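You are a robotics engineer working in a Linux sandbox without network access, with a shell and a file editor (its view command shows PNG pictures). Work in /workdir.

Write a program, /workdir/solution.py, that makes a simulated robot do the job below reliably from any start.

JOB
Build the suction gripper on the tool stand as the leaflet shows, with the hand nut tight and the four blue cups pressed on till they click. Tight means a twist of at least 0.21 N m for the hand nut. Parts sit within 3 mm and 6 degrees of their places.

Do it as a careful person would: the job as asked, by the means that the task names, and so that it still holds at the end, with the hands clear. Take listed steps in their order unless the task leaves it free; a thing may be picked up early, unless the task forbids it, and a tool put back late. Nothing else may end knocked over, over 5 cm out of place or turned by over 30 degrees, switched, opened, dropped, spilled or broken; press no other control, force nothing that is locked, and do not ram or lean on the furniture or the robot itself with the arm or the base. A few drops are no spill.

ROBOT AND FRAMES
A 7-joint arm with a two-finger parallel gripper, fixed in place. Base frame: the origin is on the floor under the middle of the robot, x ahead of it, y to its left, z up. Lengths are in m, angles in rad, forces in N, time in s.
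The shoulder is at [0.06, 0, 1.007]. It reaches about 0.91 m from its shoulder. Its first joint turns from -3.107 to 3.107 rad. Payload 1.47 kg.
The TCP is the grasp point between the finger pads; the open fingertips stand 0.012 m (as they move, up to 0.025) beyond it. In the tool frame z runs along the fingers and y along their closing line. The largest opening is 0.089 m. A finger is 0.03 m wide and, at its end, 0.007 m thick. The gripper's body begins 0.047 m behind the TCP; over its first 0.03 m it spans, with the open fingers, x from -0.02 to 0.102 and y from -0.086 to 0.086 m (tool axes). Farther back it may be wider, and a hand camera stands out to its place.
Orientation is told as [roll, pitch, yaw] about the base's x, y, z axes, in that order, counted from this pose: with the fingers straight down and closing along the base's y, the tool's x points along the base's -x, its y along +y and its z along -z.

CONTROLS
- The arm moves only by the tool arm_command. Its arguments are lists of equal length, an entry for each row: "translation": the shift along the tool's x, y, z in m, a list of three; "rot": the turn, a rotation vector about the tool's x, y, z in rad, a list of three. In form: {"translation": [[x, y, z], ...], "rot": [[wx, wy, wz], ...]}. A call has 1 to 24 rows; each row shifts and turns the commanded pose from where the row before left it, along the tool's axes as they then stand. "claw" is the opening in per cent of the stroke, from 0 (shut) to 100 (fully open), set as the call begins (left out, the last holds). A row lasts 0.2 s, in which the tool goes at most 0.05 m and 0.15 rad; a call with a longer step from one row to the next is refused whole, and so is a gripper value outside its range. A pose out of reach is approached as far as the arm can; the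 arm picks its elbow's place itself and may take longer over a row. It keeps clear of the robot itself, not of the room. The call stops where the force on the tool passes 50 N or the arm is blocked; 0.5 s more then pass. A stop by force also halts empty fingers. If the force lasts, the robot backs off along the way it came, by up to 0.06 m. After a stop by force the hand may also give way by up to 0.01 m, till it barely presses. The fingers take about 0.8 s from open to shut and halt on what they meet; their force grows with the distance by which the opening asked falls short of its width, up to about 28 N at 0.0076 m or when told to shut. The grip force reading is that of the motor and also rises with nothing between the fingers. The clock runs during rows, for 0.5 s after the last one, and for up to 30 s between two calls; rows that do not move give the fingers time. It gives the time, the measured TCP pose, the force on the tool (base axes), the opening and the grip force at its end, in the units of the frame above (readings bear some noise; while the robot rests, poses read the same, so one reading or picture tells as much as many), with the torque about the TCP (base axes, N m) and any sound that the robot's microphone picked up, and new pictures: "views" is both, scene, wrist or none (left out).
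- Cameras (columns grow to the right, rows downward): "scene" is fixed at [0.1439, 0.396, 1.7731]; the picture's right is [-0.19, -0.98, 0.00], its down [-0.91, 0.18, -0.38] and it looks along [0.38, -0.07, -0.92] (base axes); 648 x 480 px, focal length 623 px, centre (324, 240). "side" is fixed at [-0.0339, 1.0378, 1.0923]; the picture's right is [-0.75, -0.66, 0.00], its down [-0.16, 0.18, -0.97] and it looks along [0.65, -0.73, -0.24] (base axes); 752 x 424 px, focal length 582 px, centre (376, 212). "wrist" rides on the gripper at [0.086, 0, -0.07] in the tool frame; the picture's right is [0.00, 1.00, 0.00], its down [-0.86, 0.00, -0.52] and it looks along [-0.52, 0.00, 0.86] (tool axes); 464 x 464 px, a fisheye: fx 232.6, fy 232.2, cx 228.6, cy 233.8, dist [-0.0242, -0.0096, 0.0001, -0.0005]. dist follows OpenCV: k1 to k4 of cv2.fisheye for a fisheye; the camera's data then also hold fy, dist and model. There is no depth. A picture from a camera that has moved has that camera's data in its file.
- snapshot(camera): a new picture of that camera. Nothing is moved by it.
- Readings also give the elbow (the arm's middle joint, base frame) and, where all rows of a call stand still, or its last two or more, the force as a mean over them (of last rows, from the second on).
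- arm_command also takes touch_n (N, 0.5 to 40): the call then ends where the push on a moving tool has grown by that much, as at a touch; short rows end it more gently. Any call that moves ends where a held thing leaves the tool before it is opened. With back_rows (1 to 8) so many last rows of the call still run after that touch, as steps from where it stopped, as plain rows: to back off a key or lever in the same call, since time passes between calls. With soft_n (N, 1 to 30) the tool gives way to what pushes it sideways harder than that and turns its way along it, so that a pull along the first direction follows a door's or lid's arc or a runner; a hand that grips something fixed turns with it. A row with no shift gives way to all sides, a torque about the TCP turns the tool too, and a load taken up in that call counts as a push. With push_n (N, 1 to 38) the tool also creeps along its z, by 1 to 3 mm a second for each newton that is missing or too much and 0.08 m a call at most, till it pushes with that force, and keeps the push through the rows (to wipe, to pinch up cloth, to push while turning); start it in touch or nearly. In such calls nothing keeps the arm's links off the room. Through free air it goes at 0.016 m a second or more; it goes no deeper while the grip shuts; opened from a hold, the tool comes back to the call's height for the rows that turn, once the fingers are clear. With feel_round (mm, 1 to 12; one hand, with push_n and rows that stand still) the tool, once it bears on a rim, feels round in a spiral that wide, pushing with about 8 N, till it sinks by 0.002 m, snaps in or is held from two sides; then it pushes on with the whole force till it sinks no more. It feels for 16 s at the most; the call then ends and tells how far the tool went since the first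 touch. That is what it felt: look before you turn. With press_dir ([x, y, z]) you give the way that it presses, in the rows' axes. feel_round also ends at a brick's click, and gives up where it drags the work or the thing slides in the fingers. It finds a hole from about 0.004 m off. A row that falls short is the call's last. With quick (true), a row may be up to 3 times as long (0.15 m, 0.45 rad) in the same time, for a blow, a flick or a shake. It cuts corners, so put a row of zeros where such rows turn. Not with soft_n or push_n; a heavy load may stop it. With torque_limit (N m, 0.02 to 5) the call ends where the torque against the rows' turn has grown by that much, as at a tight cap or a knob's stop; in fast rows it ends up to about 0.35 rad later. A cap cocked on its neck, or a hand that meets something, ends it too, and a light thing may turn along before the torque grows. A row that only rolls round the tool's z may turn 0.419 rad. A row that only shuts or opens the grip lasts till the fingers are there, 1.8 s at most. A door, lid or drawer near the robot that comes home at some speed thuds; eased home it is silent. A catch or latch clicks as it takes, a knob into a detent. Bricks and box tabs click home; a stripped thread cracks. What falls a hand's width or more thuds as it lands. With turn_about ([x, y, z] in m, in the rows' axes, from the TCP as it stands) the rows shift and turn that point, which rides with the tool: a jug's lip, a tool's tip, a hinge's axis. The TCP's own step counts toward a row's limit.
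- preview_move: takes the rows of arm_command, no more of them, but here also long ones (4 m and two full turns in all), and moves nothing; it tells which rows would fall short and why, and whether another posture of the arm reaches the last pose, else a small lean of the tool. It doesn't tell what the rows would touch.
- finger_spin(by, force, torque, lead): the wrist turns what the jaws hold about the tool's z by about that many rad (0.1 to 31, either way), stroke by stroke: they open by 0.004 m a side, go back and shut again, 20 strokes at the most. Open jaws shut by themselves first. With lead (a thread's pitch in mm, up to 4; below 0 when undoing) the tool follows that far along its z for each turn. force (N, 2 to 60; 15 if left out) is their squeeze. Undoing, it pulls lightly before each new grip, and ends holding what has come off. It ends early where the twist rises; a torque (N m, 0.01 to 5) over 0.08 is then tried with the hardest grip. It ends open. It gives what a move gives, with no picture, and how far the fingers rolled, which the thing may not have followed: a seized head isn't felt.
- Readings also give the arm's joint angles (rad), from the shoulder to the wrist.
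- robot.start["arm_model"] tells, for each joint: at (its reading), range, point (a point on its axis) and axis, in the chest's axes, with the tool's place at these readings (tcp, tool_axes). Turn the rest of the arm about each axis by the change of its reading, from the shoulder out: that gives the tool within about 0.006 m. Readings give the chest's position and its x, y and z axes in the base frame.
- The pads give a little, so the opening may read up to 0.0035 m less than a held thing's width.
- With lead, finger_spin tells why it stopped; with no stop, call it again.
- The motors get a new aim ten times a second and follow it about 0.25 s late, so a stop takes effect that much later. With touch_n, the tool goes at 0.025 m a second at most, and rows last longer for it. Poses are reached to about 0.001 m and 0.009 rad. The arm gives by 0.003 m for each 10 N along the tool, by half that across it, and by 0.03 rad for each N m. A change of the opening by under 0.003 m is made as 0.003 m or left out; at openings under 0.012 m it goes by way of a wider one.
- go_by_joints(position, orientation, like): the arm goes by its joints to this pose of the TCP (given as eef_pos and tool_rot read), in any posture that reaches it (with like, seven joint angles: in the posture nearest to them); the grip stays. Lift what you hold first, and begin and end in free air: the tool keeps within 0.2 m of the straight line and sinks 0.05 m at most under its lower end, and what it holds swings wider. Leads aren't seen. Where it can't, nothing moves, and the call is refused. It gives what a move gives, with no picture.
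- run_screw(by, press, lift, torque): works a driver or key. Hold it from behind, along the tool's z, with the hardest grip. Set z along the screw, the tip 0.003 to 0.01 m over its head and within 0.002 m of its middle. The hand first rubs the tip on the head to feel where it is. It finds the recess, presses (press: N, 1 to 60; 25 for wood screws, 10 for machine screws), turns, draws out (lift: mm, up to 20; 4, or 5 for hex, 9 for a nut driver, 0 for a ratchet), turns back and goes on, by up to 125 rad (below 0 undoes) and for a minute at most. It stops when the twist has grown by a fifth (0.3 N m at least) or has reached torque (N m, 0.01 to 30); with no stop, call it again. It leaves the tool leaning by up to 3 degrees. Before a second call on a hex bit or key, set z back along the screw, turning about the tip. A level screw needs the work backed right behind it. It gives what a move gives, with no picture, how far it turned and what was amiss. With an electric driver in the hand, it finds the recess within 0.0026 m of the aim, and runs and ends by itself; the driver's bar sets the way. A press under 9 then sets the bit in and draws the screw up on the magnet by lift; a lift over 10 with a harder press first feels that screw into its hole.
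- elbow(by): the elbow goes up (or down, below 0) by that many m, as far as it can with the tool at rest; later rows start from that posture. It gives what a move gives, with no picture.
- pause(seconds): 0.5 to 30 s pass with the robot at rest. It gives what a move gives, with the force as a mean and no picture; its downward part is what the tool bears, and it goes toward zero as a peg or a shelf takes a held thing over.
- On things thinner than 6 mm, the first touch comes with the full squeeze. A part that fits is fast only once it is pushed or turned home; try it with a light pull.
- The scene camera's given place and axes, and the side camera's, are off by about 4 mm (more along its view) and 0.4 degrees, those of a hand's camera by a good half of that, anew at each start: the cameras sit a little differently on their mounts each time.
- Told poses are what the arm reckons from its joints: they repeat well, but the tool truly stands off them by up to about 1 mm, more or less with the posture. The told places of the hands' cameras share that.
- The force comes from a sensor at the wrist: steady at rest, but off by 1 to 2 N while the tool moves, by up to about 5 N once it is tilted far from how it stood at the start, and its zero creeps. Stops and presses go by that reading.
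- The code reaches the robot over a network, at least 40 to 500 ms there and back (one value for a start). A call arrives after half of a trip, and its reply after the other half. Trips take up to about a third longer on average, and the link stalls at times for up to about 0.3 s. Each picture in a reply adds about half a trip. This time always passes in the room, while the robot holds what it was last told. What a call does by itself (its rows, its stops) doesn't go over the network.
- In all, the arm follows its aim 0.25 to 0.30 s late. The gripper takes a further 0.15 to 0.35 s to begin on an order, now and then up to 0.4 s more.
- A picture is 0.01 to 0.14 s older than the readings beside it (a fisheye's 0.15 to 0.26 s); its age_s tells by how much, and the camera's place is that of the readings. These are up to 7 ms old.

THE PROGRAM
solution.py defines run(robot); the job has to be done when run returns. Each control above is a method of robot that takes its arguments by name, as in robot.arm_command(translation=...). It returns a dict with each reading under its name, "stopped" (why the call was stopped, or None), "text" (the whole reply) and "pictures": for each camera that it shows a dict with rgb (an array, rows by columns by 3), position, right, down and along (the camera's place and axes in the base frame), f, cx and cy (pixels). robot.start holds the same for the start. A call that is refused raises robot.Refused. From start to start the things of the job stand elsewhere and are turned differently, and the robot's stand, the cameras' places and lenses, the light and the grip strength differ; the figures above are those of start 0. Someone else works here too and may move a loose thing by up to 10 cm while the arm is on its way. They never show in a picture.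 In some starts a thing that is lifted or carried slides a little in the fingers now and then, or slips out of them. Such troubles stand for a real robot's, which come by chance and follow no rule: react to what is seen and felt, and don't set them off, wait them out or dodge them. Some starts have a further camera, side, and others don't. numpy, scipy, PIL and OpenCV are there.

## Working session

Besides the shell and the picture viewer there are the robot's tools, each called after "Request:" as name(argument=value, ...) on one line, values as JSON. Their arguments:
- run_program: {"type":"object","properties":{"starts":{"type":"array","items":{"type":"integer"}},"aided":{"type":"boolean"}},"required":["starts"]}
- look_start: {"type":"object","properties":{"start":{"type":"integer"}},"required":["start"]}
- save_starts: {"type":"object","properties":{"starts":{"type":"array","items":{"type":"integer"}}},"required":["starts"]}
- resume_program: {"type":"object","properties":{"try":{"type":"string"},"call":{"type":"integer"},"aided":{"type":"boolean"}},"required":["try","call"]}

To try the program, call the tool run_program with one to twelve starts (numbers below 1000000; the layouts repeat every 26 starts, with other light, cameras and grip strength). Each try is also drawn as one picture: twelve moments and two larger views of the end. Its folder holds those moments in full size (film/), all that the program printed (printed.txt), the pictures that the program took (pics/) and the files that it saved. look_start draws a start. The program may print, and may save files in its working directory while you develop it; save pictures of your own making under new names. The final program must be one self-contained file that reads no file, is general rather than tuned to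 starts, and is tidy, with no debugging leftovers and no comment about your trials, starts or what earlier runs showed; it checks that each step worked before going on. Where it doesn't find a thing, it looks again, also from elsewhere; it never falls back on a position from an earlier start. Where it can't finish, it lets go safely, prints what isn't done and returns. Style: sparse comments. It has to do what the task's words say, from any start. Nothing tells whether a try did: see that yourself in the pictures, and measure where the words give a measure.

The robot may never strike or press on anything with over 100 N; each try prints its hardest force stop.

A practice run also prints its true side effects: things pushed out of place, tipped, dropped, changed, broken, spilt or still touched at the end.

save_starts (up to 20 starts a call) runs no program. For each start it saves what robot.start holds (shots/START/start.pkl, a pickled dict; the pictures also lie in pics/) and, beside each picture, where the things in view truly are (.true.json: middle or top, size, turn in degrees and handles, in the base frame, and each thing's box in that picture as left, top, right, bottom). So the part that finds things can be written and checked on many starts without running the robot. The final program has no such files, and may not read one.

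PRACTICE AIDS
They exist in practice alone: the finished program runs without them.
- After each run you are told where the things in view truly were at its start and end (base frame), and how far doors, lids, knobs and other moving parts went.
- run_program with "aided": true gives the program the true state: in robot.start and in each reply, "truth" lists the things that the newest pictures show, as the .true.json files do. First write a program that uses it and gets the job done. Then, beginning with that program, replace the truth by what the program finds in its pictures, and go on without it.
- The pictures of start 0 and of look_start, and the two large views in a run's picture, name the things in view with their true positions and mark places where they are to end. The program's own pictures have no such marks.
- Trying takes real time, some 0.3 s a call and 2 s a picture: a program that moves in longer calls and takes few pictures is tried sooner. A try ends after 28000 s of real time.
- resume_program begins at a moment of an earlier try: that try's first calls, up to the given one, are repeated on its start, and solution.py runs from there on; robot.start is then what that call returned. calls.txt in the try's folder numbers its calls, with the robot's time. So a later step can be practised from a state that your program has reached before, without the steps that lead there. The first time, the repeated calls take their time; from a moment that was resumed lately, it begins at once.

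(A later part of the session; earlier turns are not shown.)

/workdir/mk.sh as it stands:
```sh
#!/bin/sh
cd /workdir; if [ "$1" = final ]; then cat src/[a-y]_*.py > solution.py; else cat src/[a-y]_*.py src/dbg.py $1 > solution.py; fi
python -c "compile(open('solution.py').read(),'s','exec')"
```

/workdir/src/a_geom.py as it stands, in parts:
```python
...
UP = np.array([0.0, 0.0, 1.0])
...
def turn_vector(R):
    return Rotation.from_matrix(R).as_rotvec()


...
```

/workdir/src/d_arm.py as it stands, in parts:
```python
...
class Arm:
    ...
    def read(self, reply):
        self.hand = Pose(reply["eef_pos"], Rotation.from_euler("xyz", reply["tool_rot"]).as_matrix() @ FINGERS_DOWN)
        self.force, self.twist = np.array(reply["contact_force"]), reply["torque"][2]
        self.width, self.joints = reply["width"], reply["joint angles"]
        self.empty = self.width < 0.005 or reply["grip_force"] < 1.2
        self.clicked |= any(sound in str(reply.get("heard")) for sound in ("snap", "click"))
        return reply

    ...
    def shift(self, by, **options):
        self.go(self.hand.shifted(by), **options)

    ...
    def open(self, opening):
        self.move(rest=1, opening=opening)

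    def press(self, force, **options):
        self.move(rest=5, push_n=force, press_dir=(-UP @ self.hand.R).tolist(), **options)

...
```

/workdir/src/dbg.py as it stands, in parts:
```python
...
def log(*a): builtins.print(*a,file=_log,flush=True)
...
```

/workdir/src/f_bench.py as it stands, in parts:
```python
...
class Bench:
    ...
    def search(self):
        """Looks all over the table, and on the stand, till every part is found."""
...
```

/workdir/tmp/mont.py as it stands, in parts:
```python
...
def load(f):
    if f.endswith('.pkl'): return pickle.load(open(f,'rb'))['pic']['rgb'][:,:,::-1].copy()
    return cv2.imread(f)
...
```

```bash
cd /workdir && ./mk.sh && df -h /workdir | tail -1
```

```text
/dev/vda        252G  6.5G   75G   8% /
```

Request:
run_program(starts=[277,278,279,283,286,287,288,289,290,291,292,293], aided=true)

```text
start 277: the program ran to its end; ended at 1264 s after 657 calls; force stops 0; side effects: none; picture: runs/028_start277/film.png
truly, at the start (base frame, m): cross manifold middle [0.371, 0.421, 0.75], turned 134.0 degrees; cross retainer middle [0.69, 0.37, 0.758], turned -90.0 degrees; brass stem middle [0.74, 0.244, 0.769], turned 168.0 degrees; brass stem middle [0.683, 0.186, 0.769], turned -4.0 degrees; brass stem middle [0.562, 0.048, 0.774], turned 22.0 degrees; brass stem middle [0.726, 0.156, 0.769], turned 7.0 degrees; suction cup middle [0.495, 0.246, 0.754], turned 86.0 degrees; suction cup middle [0.439, 0.146, 0.754], turned -14.0 degrees; suction cup middle [0.759, 0.044, 0.754], turned 76.0 degrees; suction cup middle [0.427, -0.025, 0.754], turned -177.0 degrees; hand nut middle [0.504, 0.342, 0.749], turned 113.0 degrees
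truly, at the end (base frame, m): cross manifold middle [0.59, 0.2, 0.785], turned 91.0 degrees; cross retainer middle [0.591, 0.2, 0.801], turned -87.0 degrees; brass stem middle [0.541, 0.198, 0.809], turned -179.0 degrees; brass stem middle [0.641, 0.202, 0.809], turned 22.0 degrees; brass stem middle [0.592, 0.15, 0.809], turned 31.0 degrees; brass stem middle [0.589, 0.249, 0.809], turned -169.0 degrees; suction cup middle [0.641, 0.202, 0.845], turned 7.0 degrees; suction cup middle [0.592, 0.15, 0.845], turned 4.0 degrees; suction cup middle [0.541, 0.198, 0.845], turned 101.0 degrees; suction cup middle [0.589, 0.249, 0.845], turned -147.0 degrees; hand nut middle [0.59, 0.2, 0.813], turned 71.0 degrees
Hitch: the part left the fingers
Hitch: the part left the fingers
Hitch: the part left the fingers
The gripper is built.

start 278: the program ran to its end; ended at 898 s after 443 calls; force stops 0; side effects: grip cup is still touched; picture: runs/028_start278/film.png
truly, at the start (base frame, m): cross manifold middle [0.408, 0.526, 0.75], turned -132.0 degrees; cross retainer middle [0.69, 0.47, 0.758], turned -90.0 degrees; brass stem middle [0.714, -0.003, 0.769], turned 147.0 degrees; brass stem middle [0.42, 0.223, 0.769], turned 95.0 degrees; brass stem middle [0.681, 0.293, 0.769], turned -159.0 degrees; brass stem middle [0.714, 0.105, 0.769], turned 82.0 degrees; suction cup middle [0.429, 0.357, 0.754], turned -178.0 degrees; suction cup middle [0.543, 0.157, 0.759], turned -178.0 degrees; suction cup middle [0.476, 0.304, 0.754], turned -130.0 degrees; suction cup middle [0.672, -0.094, 0.754], turned 18.0 degrees; hand nut middle [0.608, 0.077, 0.754], turned 60.0 degrees
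truly, at the end (base frame, m): cross manifold middle [0.59, 0.3, 0.785], turned 179.0 degrees; cross retainer middle [0.591, 0.301, 0.801], turned -92.0 degrees; brass stem middle [0.59, 0.25, 0.809], turned 173.0 degrees; brass stem middle [0.592, 0.35, 0.809], turned 102.0 degrees; brass stem middle [0.641, 0.299, 0.809], turned -136.0 degrees; brass stem middle [0.541, 0.302, 0.809], turned 105.0 degrees; suction cup middle [0.541, 0.302, 0.845], turned 171.0 degrees; suction cup middle [0.592, 0.35, 0.845], turned -162.0 degrees; suction cup middle [0.641, 0.299, 0.845], turned -140.0 degrees; suction cup middle [0.472, 0.194, 1.003], turned 56.0 degrees; hand nut middle [0.59, 0.3, 0.813], turned 59.0 degrees
Hitch: the cup does not go on
Hitch: it found no way there; nothing moved
Hitch: it found no way there; nothing moved
Hitch: it found no way there; nothing moved
Hitch: it found no way there; nothing moved
Hitch: it found no way there; nothing moved
Hitch: it found no way there; nothing moved
Not done: 1 x cup

start 279: the program ran to its end; ended at 1013 s after 548 calls; force stops 0; side effects: none; picture: runs/028_start279/film.png
truly, at the start (base frame, m): cross manifold middle [0.483, 0.446, 0.75], turned -26.0 degrees; cross retainer middle [0.69, 0.37, 0.758], turned -90.0 degrees; brass stem middle [0.385, 0.084, 0.769], turned -98.0 degrees; brass stem middle [0.716, 0.006, 0.769], turned -118.0 degrees; brass stem middle [0.731, -0.143, 0.769], turned 54.0 degrees; brass stem middle [0.562, 0.144, 0.769], turned -145.0 degrees; suction cup middle [0.725, 0.228, 0.754], turned -60.0 degrees; suction cup middle [0.608, -0.03, 0.759], turned 109.0 degrees; suction cup middle [0.687, 0.168, 0.754], turned -156.0 degrees; suction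 cup middle [0.456, 0.038, 0.754], turned 108.0 degrees; hand nut middle [0.567, 0.059, 0.754], turned -17.0 degrees
truly, at the end (base frame, m): cross manifold middle [0.59, 0.2, 0.785], turned -90.0 degrees; cross retainer middle [0.591, 0.2, 0.801], turned -90.0 degrees; brass stem middle [0.541, 0.199, 0.809], turned -89.0 degrees; brass stem middle [0.591, 0.25, 0.809], turned -93.0 degrees; brass stem middle [0.591, 0.151, 0.809], turned 82.0 degrees; brass stem middle [0.641, 0.2, 0.809], turned -87.0 degrees; suction cup middle [0.591, 0.25, 0.845], turned -54.0 degrees; suction cup middle [0.541, 0.199, 0.845], turned 135.0 degrees; suction cup middle [0.641, 0.2, 0.845], turned -118.0 degrees; suction cup middle [0.591, 0.151, 0.845], turned 130.0 degrees; hand nut middle [0.59, 0.2, 0.813], turned 67.0 degrees
Hitch: the part left the fingers
Hitch: a part has been moved
The gripper is built.

start 283: the program ran to its end; ended at 1259 s after 569 calls; force stops 0; side effects: none; picture: runs/028_start283/film.png
truly, at the start (base frame, m): cross manifold middle [0.474, 0.586, 0.75], turned 174.0 degrees; cross retainer middle [0.69, 0.57, 0.758], turned -90.0 degrees; brass stem middle [0.7, 0.352, 0.769], turned -35.0 degrees; brass stem middle [0.583, 0.248, 0.774], turned 134.0 degrees; brass stem middle [0.496, 0.027, 0.769], turned 27.0 degrees; brass stem middle [0.709, 0.236, 0.769], turned 72.0 degrees; suction cup middle [0.551, 0.447, 0.754], turned -94.0 degrees; suction cup middle [0.414, 0.339, 0.754], turned 8.0 degrees; suction cup middle [0.474, 0.342, 0.754], turned -100.0 degrees; suction cup middle [0.525, 0.079, 0.754], turned 172.0 degrees; hand nut middle [0.769, 0.077, 0.749], turned 56.0 degrees
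truly, at the end (base frame, m): cross manifold middle [0.59, 0.4, 0.785], turned 88.0 degrees; cross retainer middle [0.591, 0.399, 0.801], turned -92.0 degrees; brass stem middle [0.589, 0.35, 0.809], turned -21.0 degrees; brass stem middle [0.54, 0.402, 0.809], turned 146.0 degrees; brass stem middle [0.641, 0.398, 0.809], turned 60.0 degrees; brass stem middle [0.593, 0.449, 0.809], turned 29.0 degrees; suction cup middle [0.54, 0.402, 0.845], turned -6.0 degrees; suction cup middle [0.593, 0.449, 0.845], turned -105.0 degrees; suction cup middle [0.589, 0.35, 0.845], turned -152.0 degrees; suction cup middle [0.641, 0.398, 0.845], turned 117.0 degrees; hand nut middle [0.59, 0.4, 0.813], turned 54.0 degrees
Hitch: a part has been moved
The gripper is built.

start 286: the program ran to its end; ended at 993 s after 492 calls; force stops 0; side effects: none; picture: runs/028_start286/film.png
truly, at the start (base frame, m): cross manifold middle [0.507, 0.601, 0.75], turned 15.0 degrees; cross retainer middle [0.69, 0.52, 0.758], turned -90.0 degrees; brass stem middle [0.67, 0.344, 0.769], turned 136.0 degrees; brass stem middle [0.743, 0.258, 0.769], turned -3.0 degrees; brass stem middle [0.454, 0.302, 0.769], turned -47.0 degrees; brass stem middle [0.7, 0.27, 0.769], turned 123.0 degrees; suction cup middle [0.52, 0.288, 0.754], turned 115.0 degrees; suction cup middle [0.399, 0.265, 0.754], turned -6.0 degrees; suction cup middle [0.555, 0.188, 0.759], turned -150.0 degrees; suction cup middle [0.471, -0.041, 0.754], turned -88.0 degrees; hand nut middle [0.569, 0.453, 0.749], turned -63.0 degrees
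truly, at the end (base frame, m): cross manifold middle [0.591, 0.349, 0.785], turned 0.0 degrees; cross retainer middle [0.59, 0.349, 0.801], turned -90.0 degrees; brass stem middle [0.591, 0.299, 0.809], turned 135.0 degrees; brass stem middle [0.541, 0.349, 0.809], turned 21.0 degrees; brass stem middle [0.641, 0.35, 0.809], turned -53.0 degrees; brass stem middle [0.591, 0.399, 0.809], turned 138.0 degrees; suction cup middle [0.591, 0.399, 0.845], turned 98.0 degrees; suction cup middle [0.591, 0.299, 0.845], turned -14.0 degrees; suction cup middle [0.541, 0.349, 0.845], turned -89.0 degrees; suction cup middle [0.641, 0.35, 0.845], turned -50.0 degrees; hand nut middle [0.59, 0.35, 0.813], turned -174.0 degrees
The gripper is built.

start 287: the program ran to its end; ended at 966 s after 486 calls; force stops 0; side effects: none; picture: runs/028_start287/film.png
truly, at the start (base frame, m): cross manifold middle [0.538, 0.344, 0.75], turned -91.0 degrees; cross retainer middle [0.69, 0.27, 0.758], turned -90.0 degrees; brass stem middle [0.732, -0.212, 0.769], turned 147.0 degrees; brass stem middle [0.591, 0.232, 0.769], turned -30.0 degrees; brass stem middle [0.699, 0.172, 0.769], turned -31.0 degrees; brass stem middle [0.451, -0.167, 0.769], turned -89.0 degrees; suction cup middle [0.657, 0.04, 0.754], turned 122.0 degrees; suction cup middle [0.406, 0.126, 0.754], turned 108.0 degrees; suction cup middle [0.537, 0.067, 0.754], turned -144.0 degrees; suction cup middle [0.71, 0.109, 0.754], turned -25.0 degrees; hand nut middle [0.723, -0.145, 0.749], turned 9.0 degrees
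truly, at the end (base frame, m): cross manifold middle [0.59, 0.1, 0.785], turned -90.0 degrees; cross retainer middle [0.591, 0.101, 0.801], turned -90.0 degrees; brass stem middle [0.59, 0.05, 0.809], turned -155.0 degrees; brass stem middle [0.59, 0.15, 0.809], turned -35.0 degrees; brass stem middle [0.641, 0.1, 0.809], turned -35.0 degrees; brass stem middle [0.541, 0.1, 0.809], turned -56.0 degrees; suction cup middle [0.641, 0.1, 0.845], turned 175.0 degrees; suction cup middle [0.541, 0.1, 0.845], turned 94.0 degrees; suction cup middle [0.59, 0.05, 0.845], turned -168.0 degrees; suction cup middle [0.59, 0.15, 0.845], turned -123.0 degrees; hand nut middle [0.59, 0.1, 0.813], turned 16.0 degrees; leaflet middle [0.868, 0.112, 0.873], turned -91.0 degrees
Hitch: the part left the fingers
The gripper is built.

start 288: the program ran to its end; ended at 963 s after 434 calls; force stops 0; side effects: none; picture: runs/028_start288/film.png
truly, at the start (base frame, m): cross manifold middle [0.41, 0.414, 0.75], turned 21.0 degrees; cross retainer middle [0.74, 0.47, 0.758], turned -90.0 degrees; brass stem middle [0.475, 0.265, 0.769], turned 57.0 degrees; brass stem middle [0.59, 0.244, 0.769], turned -46.0 degrees; brass stem middle [0.615, 0.178, 0.774], turned 92.0 degrees; brass stem middle [0.683, 0.211, 0.769], turned 65.0 degrees; suction cup middle [0.626, 0.405, 0.754], turned 85.0 degrees; suction cup middle [0.503, 0.114, 0.754], turned 25.0 degrees; suction cup middle [0.693, -0.06, 0.754], turned -133.0 degrees; suction cup middle [0.777, 0.191, 0.754], turned 78.0 degrees; hand nut middle [0.716, 0.369, 0.749], turned 92.0 degrees
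truly, at the end (base frame, m): cross manifold middle [0.641, 0.3, 0.785], turned 0.0 degrees; cross retainer middle [0.641, 0.3, 0.801], turned -91.0 degrees; brass stem middle [0.691, 0.3, 0.809], turned 9.0 degrees; brass stem middle [0.64, 0.251, 0.809], turned -48.0 degrees; brass stem middle [0.641, 0.351, 0.809], turned 105.0 degrees; brass stem middle [0.591, 0.301, 0.809], turned 178.0 degrees; suction cup middle [0.64, 0.251, 0.845], turned 16.0 degrees; suction cup middle [0.641, 0.351, 0.845], turned 42.0 degrees; suction cup middle [0.691, 0.3, 0.845], turned -100.0 degrees; suction cup middle [0.591, 0.301, 0.845], turned 92.0 degrees; hand nut middle [0.64, 0.3, 0.813], turned -38.0 degrees
The gripper is built.

start 289: the program ran to its end; ended at 795 s after 400 calls; force stops 0; side effects: none; picture: runs/028_start289/film.png
truly, at the start (base frame, m): cross manifold middle [0.403, 0.051, 0.75], turned -87.0 degrees; cross retainer middle [0.69, 0.27, 0.758], turned -90.0 degrees; brass stem middle [0.674, 0.048, 0.769], turned 122.0 degrees; brass stem middle [0.555, 0.039, 0.769], turned -114.0 degrees; brass stem middle [0.734, 0.061, 0.769], turned 14.0 degrees; brass stem middle [0.439, -0.079, 0.769], turned 113.0 degrees; suction cup middle [0.518, 0.241, 0.754], turned 168.0 degrees; suction cup middle [0.743, -0.22, 0.754], turned 95.0 degrees; suction cup middle [0.55, -0.296, 0.754], turned -58.0 degrees; suction cup middle [0.596, -0.123, 0.759], turned 79.0 degrees; hand nut middle [0.718, -0.106, 0.749], turned 80.0 degrees
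truly, at the end (base frame, m): cross manifold middle [0.59, 0.1, 0.785], turned -92.0 degrees; cross retainer middle [0.59, 0.1, 0.801], turned -91.0 degrees; brass stem middle [0.641, 0.099, 0.809], turned 125.0 degrees; brass stem middle [0.541, 0.102, 0.809], turned -73.0 degrees; brass stem middle [0.589, 0.05, 0.809], turned -33.0 degrees; brass stem middle [0.592, 0.15, 0.809], turned 140.0 degrees; suction cup middle [0.541, 0.102, 0.845], turned 153.0 degrees; suction cup middle [0.59, 0.05, 0.845], turned 118.0 degrees; suction cup middle [0.592, 0.15, 0.845], turned -12.0 degrees; suction cup middle [0.641, 0.099, 0.845], turned 65.0 degrees; hand nut middle [0.59, 0.1, 0.813], turned 130.0 degrees; leaflet middle [0.88, 0.03, 0.873], turned -91.0 degrees
The gripper is built.

start 290: the program ran to its end; ended at 1080 s after 570 calls; force stops 0; side effects: none; picture: runs/028_start290/film.png
truly, at the start (base frame, m): cross manifold middle [0.472, 0.499, 0.75], turned -173.0 degrees; cross retainer middle [0.69, 0.47, 0.758], turned -90.0 degrees; brass stem middle [0.75, 0.026, 0.769], turned 0.0 degrees; brass stem middle [0.424, 0.333, 0.769], turned 111.0 degrees; brass stem middle [0.651, 0.323, 0.769], turned -97.0 degrees; brass stem middle [0.738, 0.139, 0.769], turned -39.0 degrees; suction cup middle [0.458, 0.128, 0.754], turned -2.0 degrees; suction cup middle [0.707, 0.236, 0.754], turned -9.0 degrees; suction cup middle [0.508, 0.268, 0.754], turned -178.0 degrees; suction cup middle [0.626, -0.1, 0.754], turned 148.0 degrees; hand nut middle [0.482, -0.046, 0.749], turned 131.0 degrees
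truly, at the end (base frame, m): cross manifold middle [0.591, 0.3, 0.785], turned -179.0 degrees; cross retainer middle [0.591, 0.3, 0.801], turned -90.0 degrees; brass stem middle [0.591, 0.25, 0.809], turned 20.0 degrees; brass stem middle [0.541, 0.3, 0.809], turned 103.0 degrees; brass stem middle [0.59, 0.35, 0.809], turned -94.0 degrees; brass stem middle [0.641, 0.302, 0.809], turned -45.0 degrees; suction cup middle [0.641, 0.302, 0.845], turned 18.0 degrees; suction cup middle [0.59, 0.35, 0.845], turned 1.0 degrees; suction cup middle [0.541, 0.3, 0.845], turned 173.0 degrees; suction cup middle [0.591, 0.25, 0.845], turned 82.0 degrees; hand nut middle [0.59, 0.3, 0.813], turned 92.0 degrees
Hitch: the cup does not go on
The gripper is built.

start 291: the program ran to its end; ended at 932 s after 466 calls; force stops 0; side effects: grip cup is still touched; picture: runs/028_start291/film.png
truly, at the start (base frame, m): cross manifold middle [0.404, 0.593, 0.75], turned 125.0 degrees; cross retainer middle [0.69, 0.52, 0.758], turned -90.0 degrees; brass stem middle [0.387, 0.371, 0.769], turned 150.0 degrees; brass stem middle [0.608, 0.143, 0.774], turned 94.0 degrees; brass stem middle [0.57, 0.425, 0.769], turned 50.0 degrees; brass stem middle [0.719, 0.161, 0.769], turned -176.0 degrees; suction cup middle [0.689, 0.066, 0.754], turned -161.0 degrees; suction cup middle [0.692, 0.304, 0.754], turned -46.0 degrees; suction cup middle [0.568, 0.084, 0.759], turned -22.0 degrees; suction cup middle [0.776, 0.064, 0.754], turned 46.0 degrees; hand nut middle [0.5, 0.418, 0.749], turned 87.0 degrees
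truly, at the end (base frame, m): cross manifold middle [0.591, 0.35, 0.785], turned 90.0 degrees; cross retainer middle [0.591, 0.35, 0.801], turned -90.0 degrees; brass stem middle [0.641, 0.35, 0.809], turned 133.0 degrees; brass stem middle [0.541, 0.35, 0.809], turned 139.0 degrees; brass stem middle [0.591, 0.399, 0.809], turned 138.0 degrees; brass stem middle [0.591, 0.3, 0.809], turned -161.0 degrees; suction cup middle [0.591, 0.3, 0.845], turned -126.0 degrees; suction cup middle [0.591, 0.399, 0.845], turned -92.0 degrees; suction cup middle [0.541, 0.35, 0.845], turned -87.0 degrees; suction cup middle [0.515, -0.055, 0.997], turned 67.0 degrees; hand nut middle [0.59, 0.35, 0.813], turned -29.0 degrees
Hitch: a part has been moved
Hitch: the arm doesn't get there
Hitch: it found no way there; nothing moved
Hitch: it found no way there; nothing moved
Hitch: it found no way there; nothing moved
Hitch: it found no way there; nothing moved
Hitch: it found no way there; nothing moved
Not done: 1 x cup

start 292: the program ran to its end; ended at 1240 s after 580 calls; force stops 0; side effects: none; picture: runs/028_start292/film.png
truly, at the start (base frame, m): cross manifold middle [0.479, 0.45, 0.75], turned 171.0 degrees; cross retainer middle [0.69, 0.47, 0.758], turned -90.0 degrees; brass stem middle [0.705, 0.06, 0.769], turned -99.0 degrees; brass stem middle [0.7, -0.112, 0.769], turned 158.0 degrees; brass stem middle [0.518, 0.244, 0.769], turned -54.0 degrees; brass stem middle [0.412, 0.206, 0.769], turned -177.0 degrees; suction cup middle [0.721, 0.295, 0.754], turned -25.0 degrees; suction cup middle [0.427, 0.024, 0.754], turned -89.0 degrees; suction cup middle [0.512, 0.31, 0.754], turned 97.0 degrees; suction cup middle [0.451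, 0.27, 0.754], turned -71.0 degrees; hand nut middle [0.661, 0.313, 0.749], turned 152.0 degrees
truly, at the end (base frame, m): cross manifold middle [0.591, 0.3, 0.785], turned 90.0 degrees; cross retainer middle [0.59, 0.301, 0.801], turned -91.0 degrees; brass stem middle [0.541, 0.301, 0.809], turned -74.0 degrees; brass stem middle [0.591, 0.351, 0.809], turned -167.0 degrees; brass stem middle [0.641, 0.3, 0.809], turned -54.0 degrees; brass stem middle [0.59, 0.251, 0.809], turned 177.0 degrees; suction cup middle [0.641, 0.3, 0.845], turned 1.0 degrees; suction cup middle [0.591, 0.351, 0.845], turned -157.0 degrees; suction cup middle [0.541, 0.301, 0.845], turned 134.0 degrees; suction cup middle [0.59, 0.251, 0.845], turned -93.0 degrees; hand nut middle [0.59, 0.3, 0.813], turned 127.0 degrees
Hitch: a part has been moved
Hitch: a part has been moved
The gripper is built.

start 293: the program ran to its end; ended at 1211 s after 546 calls; force stops 0; side effects: none; picture: runs/028_start293/film.png
truly, at the start (base frame, m): cross manifold middle [0.456, 0.602, 0.75], turned -67.0 degrees; cross retainer middle [0.69, 0.52, 0.758], turned -90.0 degrees; brass stem middle [0.633, 0.404, 0.769], turned -126.0 degrees; brass stem middle [0.53, 0.411, 0.769], turned -142.0 degrees; brass stem middle [0.462, 0.4, 0.769], turned -19.0 degrees; brass stem middle [0.725, 0.169, 0.748], turned -96.0 degrees; suction cup middle [0.759, 0.364, 0.754], turned 27.0 degrees; suction cup middle [0.65, -0.041, 0.754], turned 72.0 degrees; suction cup middle [0.495, 0.069, 0.759], turned -10.0 degrees; suction cup middle [0.317, 0.31, 0.754], turned 90.0 degrees; hand nut middle [0.647, 0.322, 0.751], turned -111.0 degrees
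truly, at the end (base frame, m): cross manifold middle [0.59, 0.35, 0.785], turned -91.0 degrees; cross retainer middle [0.591, 0.349, 0.801], turned -91.0 degrees; brass stem middle [0.541, 0.351, 0.809], turned -88.0 degrees; brass stem middle [0.592, 0.4, 0.809], turned -158.0 degrees; brass stem middle [0.589, 0.299, 0.809], turned -41.0 degrees; brass stem middle [0.641, 0.348, 0.809], turned 165.0 degrees; suction cup middle [0.541, 0.351, 0.845], turned 36.0 degrees; suction cup middle [0.641, 0.348, 0.845], turned 107.0 degrees; suction cup middle [0.589, 0.299, 0.845], turned 21.0 degrees; suction cup middle [0.592, 0.4, 0.845], turned 77.0 degrees; hand nut middle [0.59, 0.35, 0.813], turned 118.0 degrees
Hitch: a part has been moved
The gripper is built.
```

```bash
cd /workdir; grep -n 'HITCH' runs/028_start278/log.txt runs/028_start291/log.txt runs/028_start290/log.txt; n=$(grep -n 'does not go on' runs/028_start278/log.txt | head -1 | cut -d: -f1); sed -n "$((n-52)),$((n+8))p" runs/028_start278/log.txt | sed 's/ T[-0-9.]* / /; s/STOP stopped in/STOP/' | cut -c1-175
```

```text
runs/028_start278/log.txt:553:HITCH the cup does not go on
runs/028_start291/log.txt:539:HITCH a part has been moved
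runs/028_start291/log.txt:607:HITCH the arm doesn't get there
runs/028_start290/log.txt:516:HITCH the cup does not go on
[382] grasp  t=796.9
  .383 arm n9 claw=47.4 p[671.2 -94.1  94.9] F[-0.1, -0.1, 0.0] w42.4 g0 j0.8  
  fit@384 sight cup [671.2 -94.6   0. ] y-0.0 a[-0.  0.] d[-0.5  0.1 -0. ] s0.89 | err [-0.8 -0.6 -0.5] tilt 0
  .385 arm n2  p[670.9 -95.4  96.1] F[0.1, 0.0, -0.1] w42.4 g0 j0.8  
  .386 arm n2  p[671.3 -94.1  96.1] F[-0.1, 0.2, -0.2] w42.4 g0 j0.8  
  +387 arm n8 touch_n=6 p[671.1 -94.6  31.5] F[-0.2, 0.2, 0.3] w42.4 g0 j0.8  
  .388 arm n2  p[671.1 -94.6  29.7] F[-0.1, -0.2, 0.3] w42.4 g0 j0.8  
  fit@389 sight cup [670.7 -94.6   0. ] y-0.0 a[-0.  0.] d[-0.5  0.1  0. ] s0.63 | err [-1.3 -0.6 -0.5] tilt 0
  .390 arm n1 claw=21.4 p[671.1 -94.5  30. ] F[-0.1, 0.2, 0.5] w23.2 g9 j0.8  
  held@391 cup [670.7 -94.5  -2. ] y171.1 a[-0. -0.] d[0.  0.  2.3] | err [-1.3 -0.5 -2.5] tilt 0
  .392 arm n4  p[670.7 -94.5  45. ] F[-0.1, 0.2, 0.1] w23.2 g9 j0.8  
  .393 arm n2  p[670.7 -94.6  64.6] F[0.0, 0.1, -0.1] w23.2 g10 j0.8  
[393] mount  t=811.4
  .394 arm n24  p[607.9 177.8 141. ] F[0.3, -0.5, 0.1] w23.2 g9 j1.0  
  .395 arm n7  p[590.7 250.4 148.1] F[-0.2, 0.1, 0.2] w29.3 g28 j1.0  
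  .396 arm n2  p[589.5 250.3 140.9] F[-0.1, -0.1, 0.1] w29.3 g28 j1.0  
  held@397 cup [589.1 250.  110.9] y-154.9 a[0.1 0.2] d[ 0.  -0.1 -2. ] | err [-0.9 -0.9 -0.6] tilt 1
  fit@397 line_up group [ 0.3 -0.1  0. ] y0.0 a[0. 0.] d[ 0.3 -0.1  0. ] s0.63 
  .398 arm n2  p[590.3 250.1 139.1] F[-0.1, 0.1, 0.2] w29.3 g28 j1.0  
  .399 arm n1 claw=0 p[590.3 250.1 139.2] F[-0.2, 0.1, 0.0] w29.3 g28 j1.0  
  +400 arm n14 touch_n=3 p[590.3 250.5 127.3] F[-0.4, -0.1, 0.1] w29.3 g28 j1.0  STOP row 11: the force on the tool changed by as much as was asked; the commanded pose now lie
  .401 pau n0 seconds=0.6 p[590.5 250.5 127.7] F[-0.3, 0.2, 0.3] w29.3 g28 j1.0  
  +402 arm n5 push_n=5 p[590.3 250.1 122.1] F[-0.7, -0.1, 1.1] w29.3 g28 j1.0  
  +403 arm n5 push_n=20 p[592.7 251.8 120.5] F[-3.0, -2.1, 18.6] w29.3 g28 j1.0  
  .404 arm n5  p[591.  250.5 124. ] F[2.0, 1.6, -1.9] w29.3 g27 j1.0  
  .405 arm n3  p[589.6 250.4 140.9] F[0.3, 0.4, -0.1] w29.3 g28 j1.0  
  .406 arm n2  p[589.5 250.5 138.6] F[-0.2, 0.2, 0.1] w29.3 g27 j1.0  
  held@407 cup [589.1 250.3 109.6] y-154.5 a[0.  0.1] d[-0. -0. -1.] | err [0.1 0.4 0.1] tilt 5
  fit@407 line_up group [ 0.1 -0.1 -0. ] y0.0 a[-0. -0.] d[ 0.1 -0.1 -0. ] s0.64 
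  .408 arm n1 claw=0 p[589.6 250.5 138.8] F[0.2, 0.5, 0.3] w29.3 g28 j1.0  
  +409 arm n14 touch_n=3 p[589.8 250.  128.5] F[-0.4, 0.0, 1.1] w29.3 g28 j1.0  STOP row 9: the force on the tool changed by as much as was asked; the commanded pose now lies 
  .410 pau n0 seconds=0.6 p[590.  250.  128.5] F[0.0, 0.3, 0.6] w29.3 g28 j1.0  
  +411 arm n5 push_n=5 p[590.7 250.7 124.1] F[2.4, 0.4, 1.7] w29.3 g28 j1.0  
  +412 arm n5 push_n=20 feel_round=4 p[592.1 251.5 120.1] F[-4.3, -4.3, 8.7] w29.3 g28 j1.0 {'the tool went since the first touch': [0.0015, 0.0009, -0.0017]} 
  +413 arm n5 push_n=20 p[594.5 253.  119.5] F[-3.6, -4.6, 19.0] w29.3 g28 j1.0  
  .414 arm n5  p[593.4 252.3 125.7] F[2.3, 0.3, -0.2] w29.3 g28 j1.0  
  .415 arm n3  p[589.2 250.8 140. ] F[0.0, 0.5, 0.0] w29.3 g28 j1.0  
  .416 arm n2  p[590.4 250.5 138.8] F[0.0, 0.2, 0.2] w29.3 g28 j1.0  
  held@417 cup [590.  250.3 112.2] y-154.6 a[ 0.1 -0.1] d[-0.   0.1 -3.3] | err [2.  0.3 0.7] tilt 10
  fit@417 line_up group [-0.  -0.1 -0. ] y0.0 a[-0. -0.] d[-0.  -0.1  0. ] s0.63 
  .418 arm n2  p[589.2 249.9 135.9] F[-0.1, 0.4, 0.1] w29.3 g28 j1.0  
  .419 arm n2  p[590.6 250.6 135. ] F[-0.1, 0.4, 0.5] w29.3 g28 j1.0  
  .420 arm n2  p[588.9 248.9 135.1] F[0.1, 0.7, 0.4] w29.3 g28 j1.0  
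  .421 arm n2  p[590.5 250.6 134.8] F[-0.1, 0.4, 0.3] w29.3 g28 j1.0  
  .422 arm n1 claw=0 p[590.5 250.7 134.9] F[-0.2, 0.3, 0.3] w29.3 g28 j1.0  
  +423 arm n14 touch_n=3 p[590.9 250.1 128. ] F[0.0, 0.3, 1.0] w29.3 g28 j1.0  STOP row 8: the force on the tool changed by as much as was asked; the commanded pose now lies o
  .424 pau n0 seconds=0.6 p[590.9 250.1 128. ] F[0.0, 0.5, 0.6] w29.3 g28 j1.0  
  +425 arm n5 push_n=5 p[591.6 250.6 127.7] F[-0.5, 0.2, 4.8] w29.3 g28 j1.0  
  +426 arm n5 push_n=20 feel_round=4 p[593.4 252.3 120.7] F[-0.5, -0.5, 3.6] w29.3 g28 j0.9 {'the tool went since the first touch': [0.0019, 0.0018, -0.0067]} STOP row 5: it s
  .427 pau n0 seconds=0.6 p[593.4 252.3 120.8] F[-0.9, -0.6, 4.3] w29.3 g28 j0.9  
  .428 arm n4  p[594.  252.5 132.8] F[0.2, 0.4, 0.2] w29.3 g28 j0.9  
  .429 arm n1 claw=21.4 p[594.2 252.4 132.9] F[0.1, 0.4, 0.2] w29.3 g28 j0.9  
HITCH the cup does not go on
[429] recover t=884.9
  .430 arm n4  p[593.7 253.2 166. ] F[-0.1, 0.4, 0.0] w29.3 g28 j1.0  
  .431 arm n14  p[468.1 192.5 275.8] F[0.4, 0.7, 0.2] w29.3 g28 j2.3  
[431] recover t=889.9
  .432 arm n3  p[466.8 191.4 274.3] F[0.2, 0.5, 0.2] w29.3 g28 j2.3  
[432] recover t=891.3
  .433 arm n3  p[467.1 192.8 275.5] F[0.2, 0.5, 0.2] w29.3 g28 j2.3  
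[433] recover t=892.7
```

```bash
cd /workdir && sed -n '428,436p' runs/028_start278/calls.txt | cut -c1-250; python3 - <<'E'
import pickle,glob
for d,n in(('028_start278',417),):
    print(pickle.load(open(f'/workdir/runs/{d}/v{n}.pkl','rb'))['last'])
E
sed -n '585,625p' runs/028_start291/log.txt | sed 's/ T[-0-9.]* / /; s/STOP stopped in/STOP/' | cut -c1-175
```

```text
428 884.0 s arm_command
429 884.9 s arm_command
430 886.4 s arm_command
431 889.9 s arm_command
432 891.3 s arm_command
433 892.7 s arm_command
434 894.2 s arm_command
435 895.6 s arm_command
436 897.0 s arm_command
{'stopped': None, 'text': "time: 865.3\neef_pos: [0.5904, 0.2505, 0.8788]\ntool_rot: [-0.002, -0.003, -2.699]\ncontact_force: [0.0, 0.2, 0.2]\ntorque: [-0.03, 0.01, 0.0]\nwidth: 0.0293\ngrip_force: 28.0\njoint angles: [-0.304, 0.71, 0.97, 1.628, -0.628, 1.148, 0.382]\nelbow: [0.277, -0.0218, 1.2099]\njoints allow a turn about the tool's z of: [2.967, -3.665]\nchest position: [0.0001, -0.0001, 1.0069]\nchest axes: [[1.0, 0.0, 0.0], [0.0, 1.0, 0.0], [0.0, 0.0, 1.0]]", 'time': 865.3, 'eef_pos': [0.5904, 0.2505, 0.8788], 'tool_rot': [-0.002, -0.003, -2.699], 'contact_force': [0.0, 0.2, 0.2], 'torque': [-0.03, 0.01, 0.0], 'width': 0.0293, 'grip_force': 28.0, 'joint angles': [-0.304, 0.71, 0.97, 1.628, -0.628, 1.148, 0.382], 'elbow': [0.277, -0.0218, 1.2099], "joints allow a turn about the tool's z of": [2.967, -3.665], 'chest position': [0.0001, -0.0001, 1.0069], 'chest axes': [[1.0, 0.0, 0.0], [0.0, 1.0, 0.0], [0.0, 0.0, 1.0]]}
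[438] examine cup [589.1 -63.6  18.9] y-6.9 a[-56.5   7.3] t=893.3
  .439 arm n19 claw=33.8 p[505.6  32.  117.9] F[0.8, 0.4, 0.0] w30.0 g0 j-0.0  
  .441 arm n8 claw=33.8 p[ 486.3 -136.1  117.7] F[0.9, 0.5, 0.1] w30.0 g0 j-0.9  
  spot cup ['0.76 [593.2 -62.1  11.7] y180.0 a[-56.9   0. ]']
  fit@442 best_fit cup [593.  -63.4  13.3] y177.5 a[-56.8   6.3] d[ 3.8  0.  -3.4] s0.91 | err [0.6 0.1 0.1] tilt 86
  fit@442 best_fit cup [593.  -63.4  13.2] y-179.1 a[-56.8   6.3] d[-0.2  0.3  0.7] s0.90 | err [0.6 0.1 0.1] tilt 86
[442] move_aside cup [593.  -63.4  13.3] y177.5 a[-56.8   6.3] t=900.5
  plan cup 1.4s cost 3.85 swivel 0.01 tilt 0.90 -> [536.5 -57.5   0. ] swivel 0.00 lean 0.00
[442] grasp  t=900.5
  .443 arm n8 claw=47.4 p[566.7 -60.7  98. ] F[1.3, 0.8, 0.1] w41.9 g0 j-2.1  
  fit@444 sight cup [592.6 -63.   13.3] y177.7 a[-56.9   6.1] d[-0.4  0.3  0. ] s0.78 | err [0.2 0.4 0.1] tilt 86
  +445 arm n9 touch_n=6 p[566.3 -60.5  30.3] F[1.6, 1.0, 0.3] w41.9 g0 j-2.3  
  .446 arm n2  p[566.3 -60.5  27.9] F[1.5, 1.0, 0.2] w41.9 g0 j-2.3  
  .447 arm n2  p[566.4 -60.3  29.6] F[1.4, 0.7, 0.1] w41.9 g0 j-2.3  
  .448 arm n2  p[566.1 -60.4  28.4] F[1.6, 0.8, 0.1] w41.9 g0 j-2.3  
  fit@449 sight cup [592.  -63.1  13.3] y178.0 a[-56.9   5.8] d[-0.6 -0.2  0. ] s0.73 | err [-0.4  0.2  0.1] tilt 86
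  .450 arm n1 claw=21.4 p[566.1 -60.4  28.5] F[1.5, 0.7, 0.1] w22.8 g9 j-2.3  
  held@451 cup [592.  -63.7  21.4] y173.1 a[-57.    6.3] d[ 6.3  0.6 -5. ] | err [-1.4 -0.2  7.5] tilt 85
  .452 arm n4  p[566.  -60.6  43.3] F[1.3, 0.6, -0.1] w22.8 g8 j-2.3  
  .453 arm n2  p[566.2 -60.3  62.8] F[1.4, 0.8, -0.1] w22.8 g9 j-2.2  
[453] set_down  t=915.7
  .454 arm n20  p[552.6 -59.   60.4] F[-0.2, -0.8, -0.3] w22.8 g9 j-2.6  
HITCH the arm doesn't get there
[454] recover t=919.9
  .455 arm n8  p[550.2 -59.3  90.4] F[-0.2, -0.7, -0.2] w22.8 g8 j-2.9  
  .456 arm n16  p[506.3 -53.5 275.3] F[0.9, 0.4, -0.1] w22.8 g9 j-1.2  
[456] recover t=925.2
  .457 arm n3  p[507.  -53.7 275.3] F[1.1, 0.5, -0.1] w22.8 g9 j-1.2  
[457] recover t=926.7
  .458 arm n3  p[507.  -53.7 275.3] F[1.0, 0.6, -0.1] w22.8 g8 j-1.3  
[458] recover t=928.1
  .459 arm n3  p[507.  -53.7 275.3] F[0.9, 0.5, 0.1] w22.8 g9 j-1.3  
[459] recover t=929.5
  .460 arm n3  p[507.  -53.7 275.3] F[0.9, 0.5, 0.1] w22.8 g9 j-1.3  
  .461 arm n3  p[506.8 -53.7 276.1] F[1.0, 0.5, -0.1] w22.8 g8 j-1.2  
END 461 calls 1407 s
```

```bash
cd /workdir && cat > tmp/c3.py <<'E'
import re,glob,sys
import numpy as np
for f in sorted(sum([glob.glob(f'/workdir/runs/{r}*/log.txt') for r in sys.argv[1:]],[])):
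    L=open(f).read().split('\n'); cup=False
    for i,l in enumerate(L):
        if 'held@' in l: cup=' cup ' in l; held=l
        if cup and 'push_n=5' in l:
            P=lambda s:np.array(list(map(float,re.search(r' p\[(.*?)\]',s).group(1).split())))
            F=lambda s:re.search(r' F\[(.*?)\]',s).group(1).replace(',','')
            j=i-1
            while 'touch_n' not in L[j]: j-=1
            e=re.search(r'err \[(.*?)\] tilt (\d+)',held); hz=float(re.search(r'cup \[(.*?)\]',held).group(1).split()[2])
            k=j
            while 'held@' not in L[k]: k-=1
            while ' p[' not in L[k]: k-=1
            off=P(L[k])[2]-hz+float(e.group(1).split()[2])
            out=f"{f[14:26]} t{e.group(2)} e[{e.group(1)}] foot {P(L[j])[2]-off:.1f} >{P(l)[2]-off:.1f} F{F(l).split()[2]}{'S' if 'snap' in l else ''}"
            k=i+1
            while 'push_n' in L[k]:
                out+=f" |{'f' if 'feel' in L[k] else ''} {P(L[k])[2]-off:.1f} d{(P(L[k])-P(L[j]))[:2].round(1)} F[{F(L[k])}]{' SNAP' if 'snap' in L[k] else ''}"; k+=1
            print(out)
E
python3 tmp/c3.py 028
```

```text
028_start277 t1 e[-1.2  0.6 -0.5] foot 98.5 >94.0 F-0.6 | 91.5 d[1.8 0.8] F[-9.0 -3.7 19.8] SNAP
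028_start277 t0 e[ 0.2 -0.5  0. ] foot 92.8 >92.7 F4.7 | 91.5 d[ 0.7 -0.1] F[-5.6 -2.5 20.4] SNAP
028_start277 t1 e[-0.5 -0.2 -2. ] foot 99.7 >99.6 F4.0 |f 91.1 d[-2.2  0.8] F[1.2 -1.6 0.9] SNAP
028_start277 t0 e[-0.4 -0.4  0.5] foot 99.1 >99.1 F6.0 |f 91.0 d[-1.1  0.2] F[1.1 -0.5 1.2] SNAP
028_start278 t1 e[-0.1  0.2  1.5] foot 95.0 >92.5 F3.9 | 90.9 d[1.8 1. ] F[-3.2 -4.3 18.7] SNAP
028_start278 t1 e[-0.8 -0.4 -0.6] foot 93.0 >92.8 F5.9 | 91.5 d[1.4 1.3] F[-7.2 -5.8 19.5] SNAP
028_start278 t2 e[ 0.1 -0.3  0.8] foot 92.5 >92.4 F3.9 | 91.0 d[1.5 0.9] F[-4.7 -4.9 19.8] SNAP
028_start278 t1 e[-0.9 -0.9 -0.6] foot 97.9 >92.7 F1.1 | 91.1 d[2.4 1.3] F[-3.0 -2.1 18.6]
028_start278 t5 e[0.1 0.4 0.1] foot 99.4 >95.0 F1.7 |f 91.0 d[2.3 1.5] F[-4.3 -4.3 8.7] | 90.4 d[4.7 3. ] F[-3.6 -4.6 19.0]
028_start278 t10 e[2.  0.3 0.7] foot 100.7 >100.4 F4.8 |f 93.4 d[2.5 2.2] F[-0.5 -0.5 3.6]
028_start279 t0 e[ 0.3 -0.3 -1.5] foot 99.4 >99.4 F4.2 |f 91.1 d[-1.9 -0.2] F[-0.3 -0.3 1.4] SNAP
028_start279 t1 e[1.  0.1 1.5] foot 92.9 >92.7 F5.1 | 91.1 d[1.3 0.9] F[-6.6 -3.1 18.5] SNAP
028_start279 t1 e[ 0.3 -0.5 -1.5] foot 98.4 >95.0 F0.7 | 91.3 d[1.8 1.3] F[-7.0 -2.5 19.9] SNAP
028_start279 t1 e[ 0.9 -0.6  0.3] foot 92.9 >92.7 F5.6 | 91.6 d[0.9 0.4] F[-6.2 -0.2 18.6] SNAP
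028_start283 t1 e[-0.6  0.5 -0. ] foot 97.9 >94.5 F0.3 | 91.7 d[3.6 1.6] F[-4.0 -3.7 19.1]
028_start283 t3 e[0.5 0.4 0.3] foot 93.5 >93.1 F4.1 | 91.8 d[0.5 0.3] F[-6.2 -5.5 19.9] SNAP
028_start283 t0 e[ 0.3 -0.2  0.5] foot 97.8 >93.8 F0.1 | 91.3 d[1.6 1.1] F[-5.2 -5.2 18.6] SNAP
028_start283 t1 e[-0.4  0.1 -0.9] foot 97.3 >93.6 F0.3 | 91.8 d[0.9 1.1] F[-8.9 -5.3 18.6] SNAP
028_start283 t1 e[-1.2 -0.  -1.2] foot 99.5 >99.8 F5.3 |f 92.0 d[-0.5 -0.1] F[-0.7 -0.3 0.8] SNAP
028_start286 t0 e[-0.9 -0.8  4.1] foot 92.3 >92.2 F5.8 | 91.0 d[0.6 0.8] F[-5.8 -5.5 18.6] SNAP
028_start286 t1 e[-0.2  0.4  0.9] foot 92.5 >92.4 F5.2 | 91.1 d[1.1 0.6] F[-5.0 -3.0 18.9] SNAP
028_start286 t1 e[-1.5 -0.1 -0.8] foot 99.0 >98.9 F4.2 |f 91.2 d[-0.8 -0.6] F[0.3 -1.4 2.0] SNAP
028_start286 t1 e[ 0.   0.3 -1.2] foot 99.8 >99.8 F4.9 |f 91.6 d[-1.8  1.3] F[0.6 -1.0 1.2] SNAP
028_start287 t3 e[-0.3 -0.6 -0.7] foot 99.7 >99.6 F5.0 |f 91.4 d[-0.9 -0.7] F[-0.3 -0.6 1.1] SNAP
028_start287 t1 e[-0.1 -0.   1.7] foot 93.0 >92.8 F5.0 | 91.2 d[2.1 0.7] F[-6.6 -2.6 18.6] SNAP
028_start287 t0 e[-0.3  0.4 -0.6] foot 97.1 >92.2 F6.5 | 91.1 d[1.9 0.6] F[-7.7 -2.5 19.4] SNAP
028_start287 t1 e[ 0.5 -0.2 -0.4] foot 99.4 >99.3 F5.4 |f 91.3 d[-0.8 -0.2] F[-1.8 -0.6 1.6] SNAP
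028_start288 t1 e[-1.1  0.8  0.7] foot 92.8 >92.7 F4.4 | 91.5 d[ 1.2 -0.2] F[-9.0 -3.6 19.3] SNAP
028_start288 t0 e[-0.9  0.5  1.1] foot 92.4 >92.3 F4.9 | 91.0 d[1.5 0.9] F[-5.3 -3.4 19.7] SNAP
028_start288 t1 e[-0.5 -0.2  1.2] foot 92.8 >92.7 F5.6 | 91.4 d[1.4 0.7] F[-5.2 -4.0 18.0] SNAP
028_start288 t4 e[0.6 0.2 2.8] foot 98.3 >91.9 F2.7 |f 89.8 d[1.5 0. ] F[1.1 -0.2 0.8] SNAP
028_start289 t0 e[-0.5 -1.7 -1.9] foot 98.9 >99.0 F4.1 |f 90.9 d[-0.8  1.7] F[-1.4 -0.5 0.2] SNAP
028_start289 t2 e[-1.  -0.3  0.5] foot 99.6 >99.5 F5.4 |f 91.1 d[-1.4  2.5] F[0.5 0.0 0.1] SNAP
028_start289 t0 e[ 0.2 -0.7 -0. ] foot 97.7 >92.8 F6.5 | 91.3 d[1.  0.1] F[-9.4 -0.5 20.2] SNAP
028_start289 t1 e[-0.2 -0.6  0.7] foot 92.8 >92.6 F4.5 | 91.4 d[ 0.9 -0.1] F[-8.2 -0.1 20.4] SNAP
028_start290 t3 e[ 0.1 -0.4  3.8] foot 99.6 >99.5 F4.1 |f 90.8 d[-0.2 -1.1] F[-0.9 -0.1 1.2] SNAP
028_start290 t0 e[-0.5 -0.3 -0.7] foot 98.2 >97.1 F3.0 |f 91.3 d[-3.3 -2.6] F[6.0 3.5 7.4] | 90.2 d[-3.3 -2.3] F[0.7 -1.3 19.3]
028_start290 t10 e[ -2.6  -1.5 -12.5] foot 102.9 >100.4 F4.8 | 99.1 d[3.4 2.3] F[1.8 -0.3 18.6]
028_start290 t3 e[ -1.2  -0.5 -12.4] foot 102.7 >100.0 F4.9 | 98.4 d[4.2 3.4] F[2.4 0.3 18.3]
028_start290 t3 e[-0.3 -0.1 -1.1] foot 99.8 >99.8 F5.2 |f 91.7 d[ 0.  -1.8] F[-0.3 0.3 1.1] SNAP
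028_start290 t1 e[-0.2 -0.2  0.3] foot 92.8 >92.7 F5.3 | 91.2 d[1.8 0.7] F[-3.6 -5.6 18.5] SNAP
028_start290 t2 e[-0.9 -0.1 -0.5] foot 96.5 >92.5 F1.9 | 90.5 d[1.2 0.6] F[-4.5 -5.6 18.2] SNAP
028_start291 t0 e[-1.1 -0.1 -2.1] foot 97.3 >93.1 F3.0 | 91.9 d[3. 3.] F[-3.8 -2.6 18.9]
028_start291 t4 e[-0.5  0.1 -0.5] foot 93.2 >93.1 F4.5 | 91.4 d[0.7 0.9] F[-7.4 -6.7 20.5] SNAP
028_start291 t2 e[-1.5 -0.6 -1.5] foot 99.7 >99.6 F4.1 |f 91.5 d[-1.3 -1.4] F[-0.3 0.0 0.0] SNAP
028_start291 t1 e[-1.4 -0.1  0. ] foot 97.8 >92.9 F2.1 | 91.5 d[2.4 1.6] F[-3.8 -2.2 18.8]
028_start291 t4 e[0.2 0.  0.1] foot 99.6 >96.3 F1.7 | 91.4 d[1.9 0.2] F[-7.8 -5.5 21.0] SNAP
028_start292 t3 e[-0.9 -0.3 -1. ] foot 99.8 >99.9 F5.1 |f 91.5 d[-0.6 -1.9] F[0.4 0.6 0.0] SNAP
028_start292 t2 e[-0.2 -0.1  0.1] foot 99.1 >99.0 F4.4 |f 90.9 d[-1.3 -1.2] F[0.2 1.3 0.3] SNAP
028_start292 t2 e[ 0.2 -0.4 -0.1] foot 98.0 >95.0 F1.3 | 91.2 d[0.5 0.1] F[-9.2 -7.8 20.3] SNAP
028_start292 t1 e[-1.  -0.5 -1.9] foot 99.4 >99.3 F4.7 |f 91.3 d[-0.9 -1.4] F[-0.1 0.0 0.0] SNAP
028_start293 t1 e[0.3 0.2 1.2] foot 97.4 >92.2 F6.6 | 91.0 d[1.9 1. ] F[-4.3 -4.0 19.0] SNAP
028_start293 t0 e[-0.3 -0.9 -0. ] foot 92.1 >92.0 F5.2 | 90.7 d[1.3 1.1] F[-5.0 -5.3 19.8] SNAP
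028_start293 t1 e[ 0.1 -0.2 -1.3] foot 92.6 >92.4 F5.2 | 91.0 d[1.3 0.5] F[-6.3 -4.6 20.0] SNAP
028_start293 t2 e[ 0.1 -0.7 -0.4] foot 92.9 >92.6 F4.7 | 91.3 d[1.1 0.3] F[-6.7 -4.2 18.9] SNAP
```

```bash
cd /workdir && cat > tmp/x_push.py <<'E'

def run(robot):
    arm=Arm(robot); arm.gripping=True; p0=arm.hand.p.copy(); R0=arm.hand.R
    def show(label,o=None):
        print(label,((arm.hand.p-p0)*1e3).round(1),arm.force,'rot',np.degrees(turn_vector(arm.hand.R@R0.T)).round(1),'SNAP' if arm.clicked else '')
    show('start')
    for f in (5,8,11,14,17,20):
        try:
            arm.press(f,soft_n=1.5); show(f'soft {f}')
        except robot.Refused as e: print(e); break
        if arm.clicked: break
    for _ in range(5):
        arm.shift(UP*0.003,step=0.003); show('up')
        if arm.force[2]<-2: break
E
./mk.sh tmp/x_push.py
```

```text
(no output)
```

Request:
resume_program(try="028_start278", call=402, aided=true)

```text
start 278: the program ran to its end; ended at 842 s after 9 calls; force stops 0; side effects: grip cup is still touched; picture: runs/029_start278/film.png
truly, at the start (base frame, m): cross manifold middle [0.408, 0.526, 0.75], turned -132.0 degrees; cross retainer middle [0.69, 0.47, 0.758], turned -90.0 degrees; brass stem middle [0.714, -0.003, 0.769], turned 147.0 degrees; brass stem middle [0.42, 0.223, 0.769], turned 95.0 degrees; brass stem middle [0.681, 0.293, 0.769], turned -159.0 degrees; brass stem middle [0.714, 0.105, 0.769], turned 82.0 degrees; suction cup middle [0.429, 0.357, 0.754], turned -178.0 degrees; suction cup middle [0.543, 0.157, 0.759], turned -178.0 degrees; suction cup middle [0.476, 0.304, 0.754], turned -130.0 degrees; suction cup middle [0.672, -0.094, 0.754], turned 18.0 degrees; hand nut middle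 [0.608, 0.077, 0.754], turned 60.0 degrees
truly, at the end (base frame, m): cross manifold middle [0.59, 0.3, 0.785], turned 179.0 degrees; cross retainer middle [0.591, 0.301, 0.801], turned -92.0 degrees; brass stem middle [0.59, 0.25, 0.809], turned 173.0 degrees; brass stem middle [0.592, 0.35, 0.809], turned 102.0 degrees; brass stem middle [0.641, 0.299, 0.809], turned -136.0 degrees; brass stem middle [0.541, 0.302, 0.809], turned 105.0 degrees; suction cup middle [0.541, 0.302, 0.845], turned 171.0 degrees; suction cup middle [0.592, 0.35, 0.845], turned -162.0 degrees; suction cup middle [0.641, 0.299, 0.845], turned -140.0 degrees; suction cup middle [0.59, 0.25, 0.845], turned 52.0 degrees; hand nut middle [0.59, 0.3, 0.813], turned 59.0 degrees; leaflet middle [0.889, 0.197, 0.873], turned -84.0 degrees
start [0. 0. 0.] [-0.7 -0.1  1.1] rot [0. 0. 0.] 
soft 5 [ 0.1  0.2 -0.2] [-1.6 -1.   4.1] rot [ 0.  -0.1 -0. ] 
soft 8 [ 0.   0.2 -0.4] [-2.  -0.4  8.4] rot [ 0.2 -0.2 -0. ] 
soft 11 [-0.2  0.2 -0.5] [-0.1 -0.2  9.2] rot [ 0.2 -0.4 -0.1] 
soft 14 [ 0.   0.4 -0.5] [-1.8 -1.3 13.9] rot [ 0.3 -0.5 -0.1] 
soft 17 [-0.8 -0.3 -1.7] [-0.4 -0.9 15. ] rot [ 0.4 -0.6 -0.1] SNAP
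up [-0.8 -0.4 -1.7] [ 1.2 -0.3 11.1] rot [ 0.4 -0.6 -0.1] SNAP
up [-0.9 -0.4 -1.7] [2.7 1.1 7.4] rot [ 0.3 -0.5 -0.1] SNAP
up [-0.9 -0.4 -1.7] [3.9 3.1 1.1] rot [ 0.4 -0.3 -0.1] SNAP
up [-1.  -0.5 -1.7] [ 6.1  5.  -4.4] rot [ 0.3 -0.2 -0.1] SNAP
```

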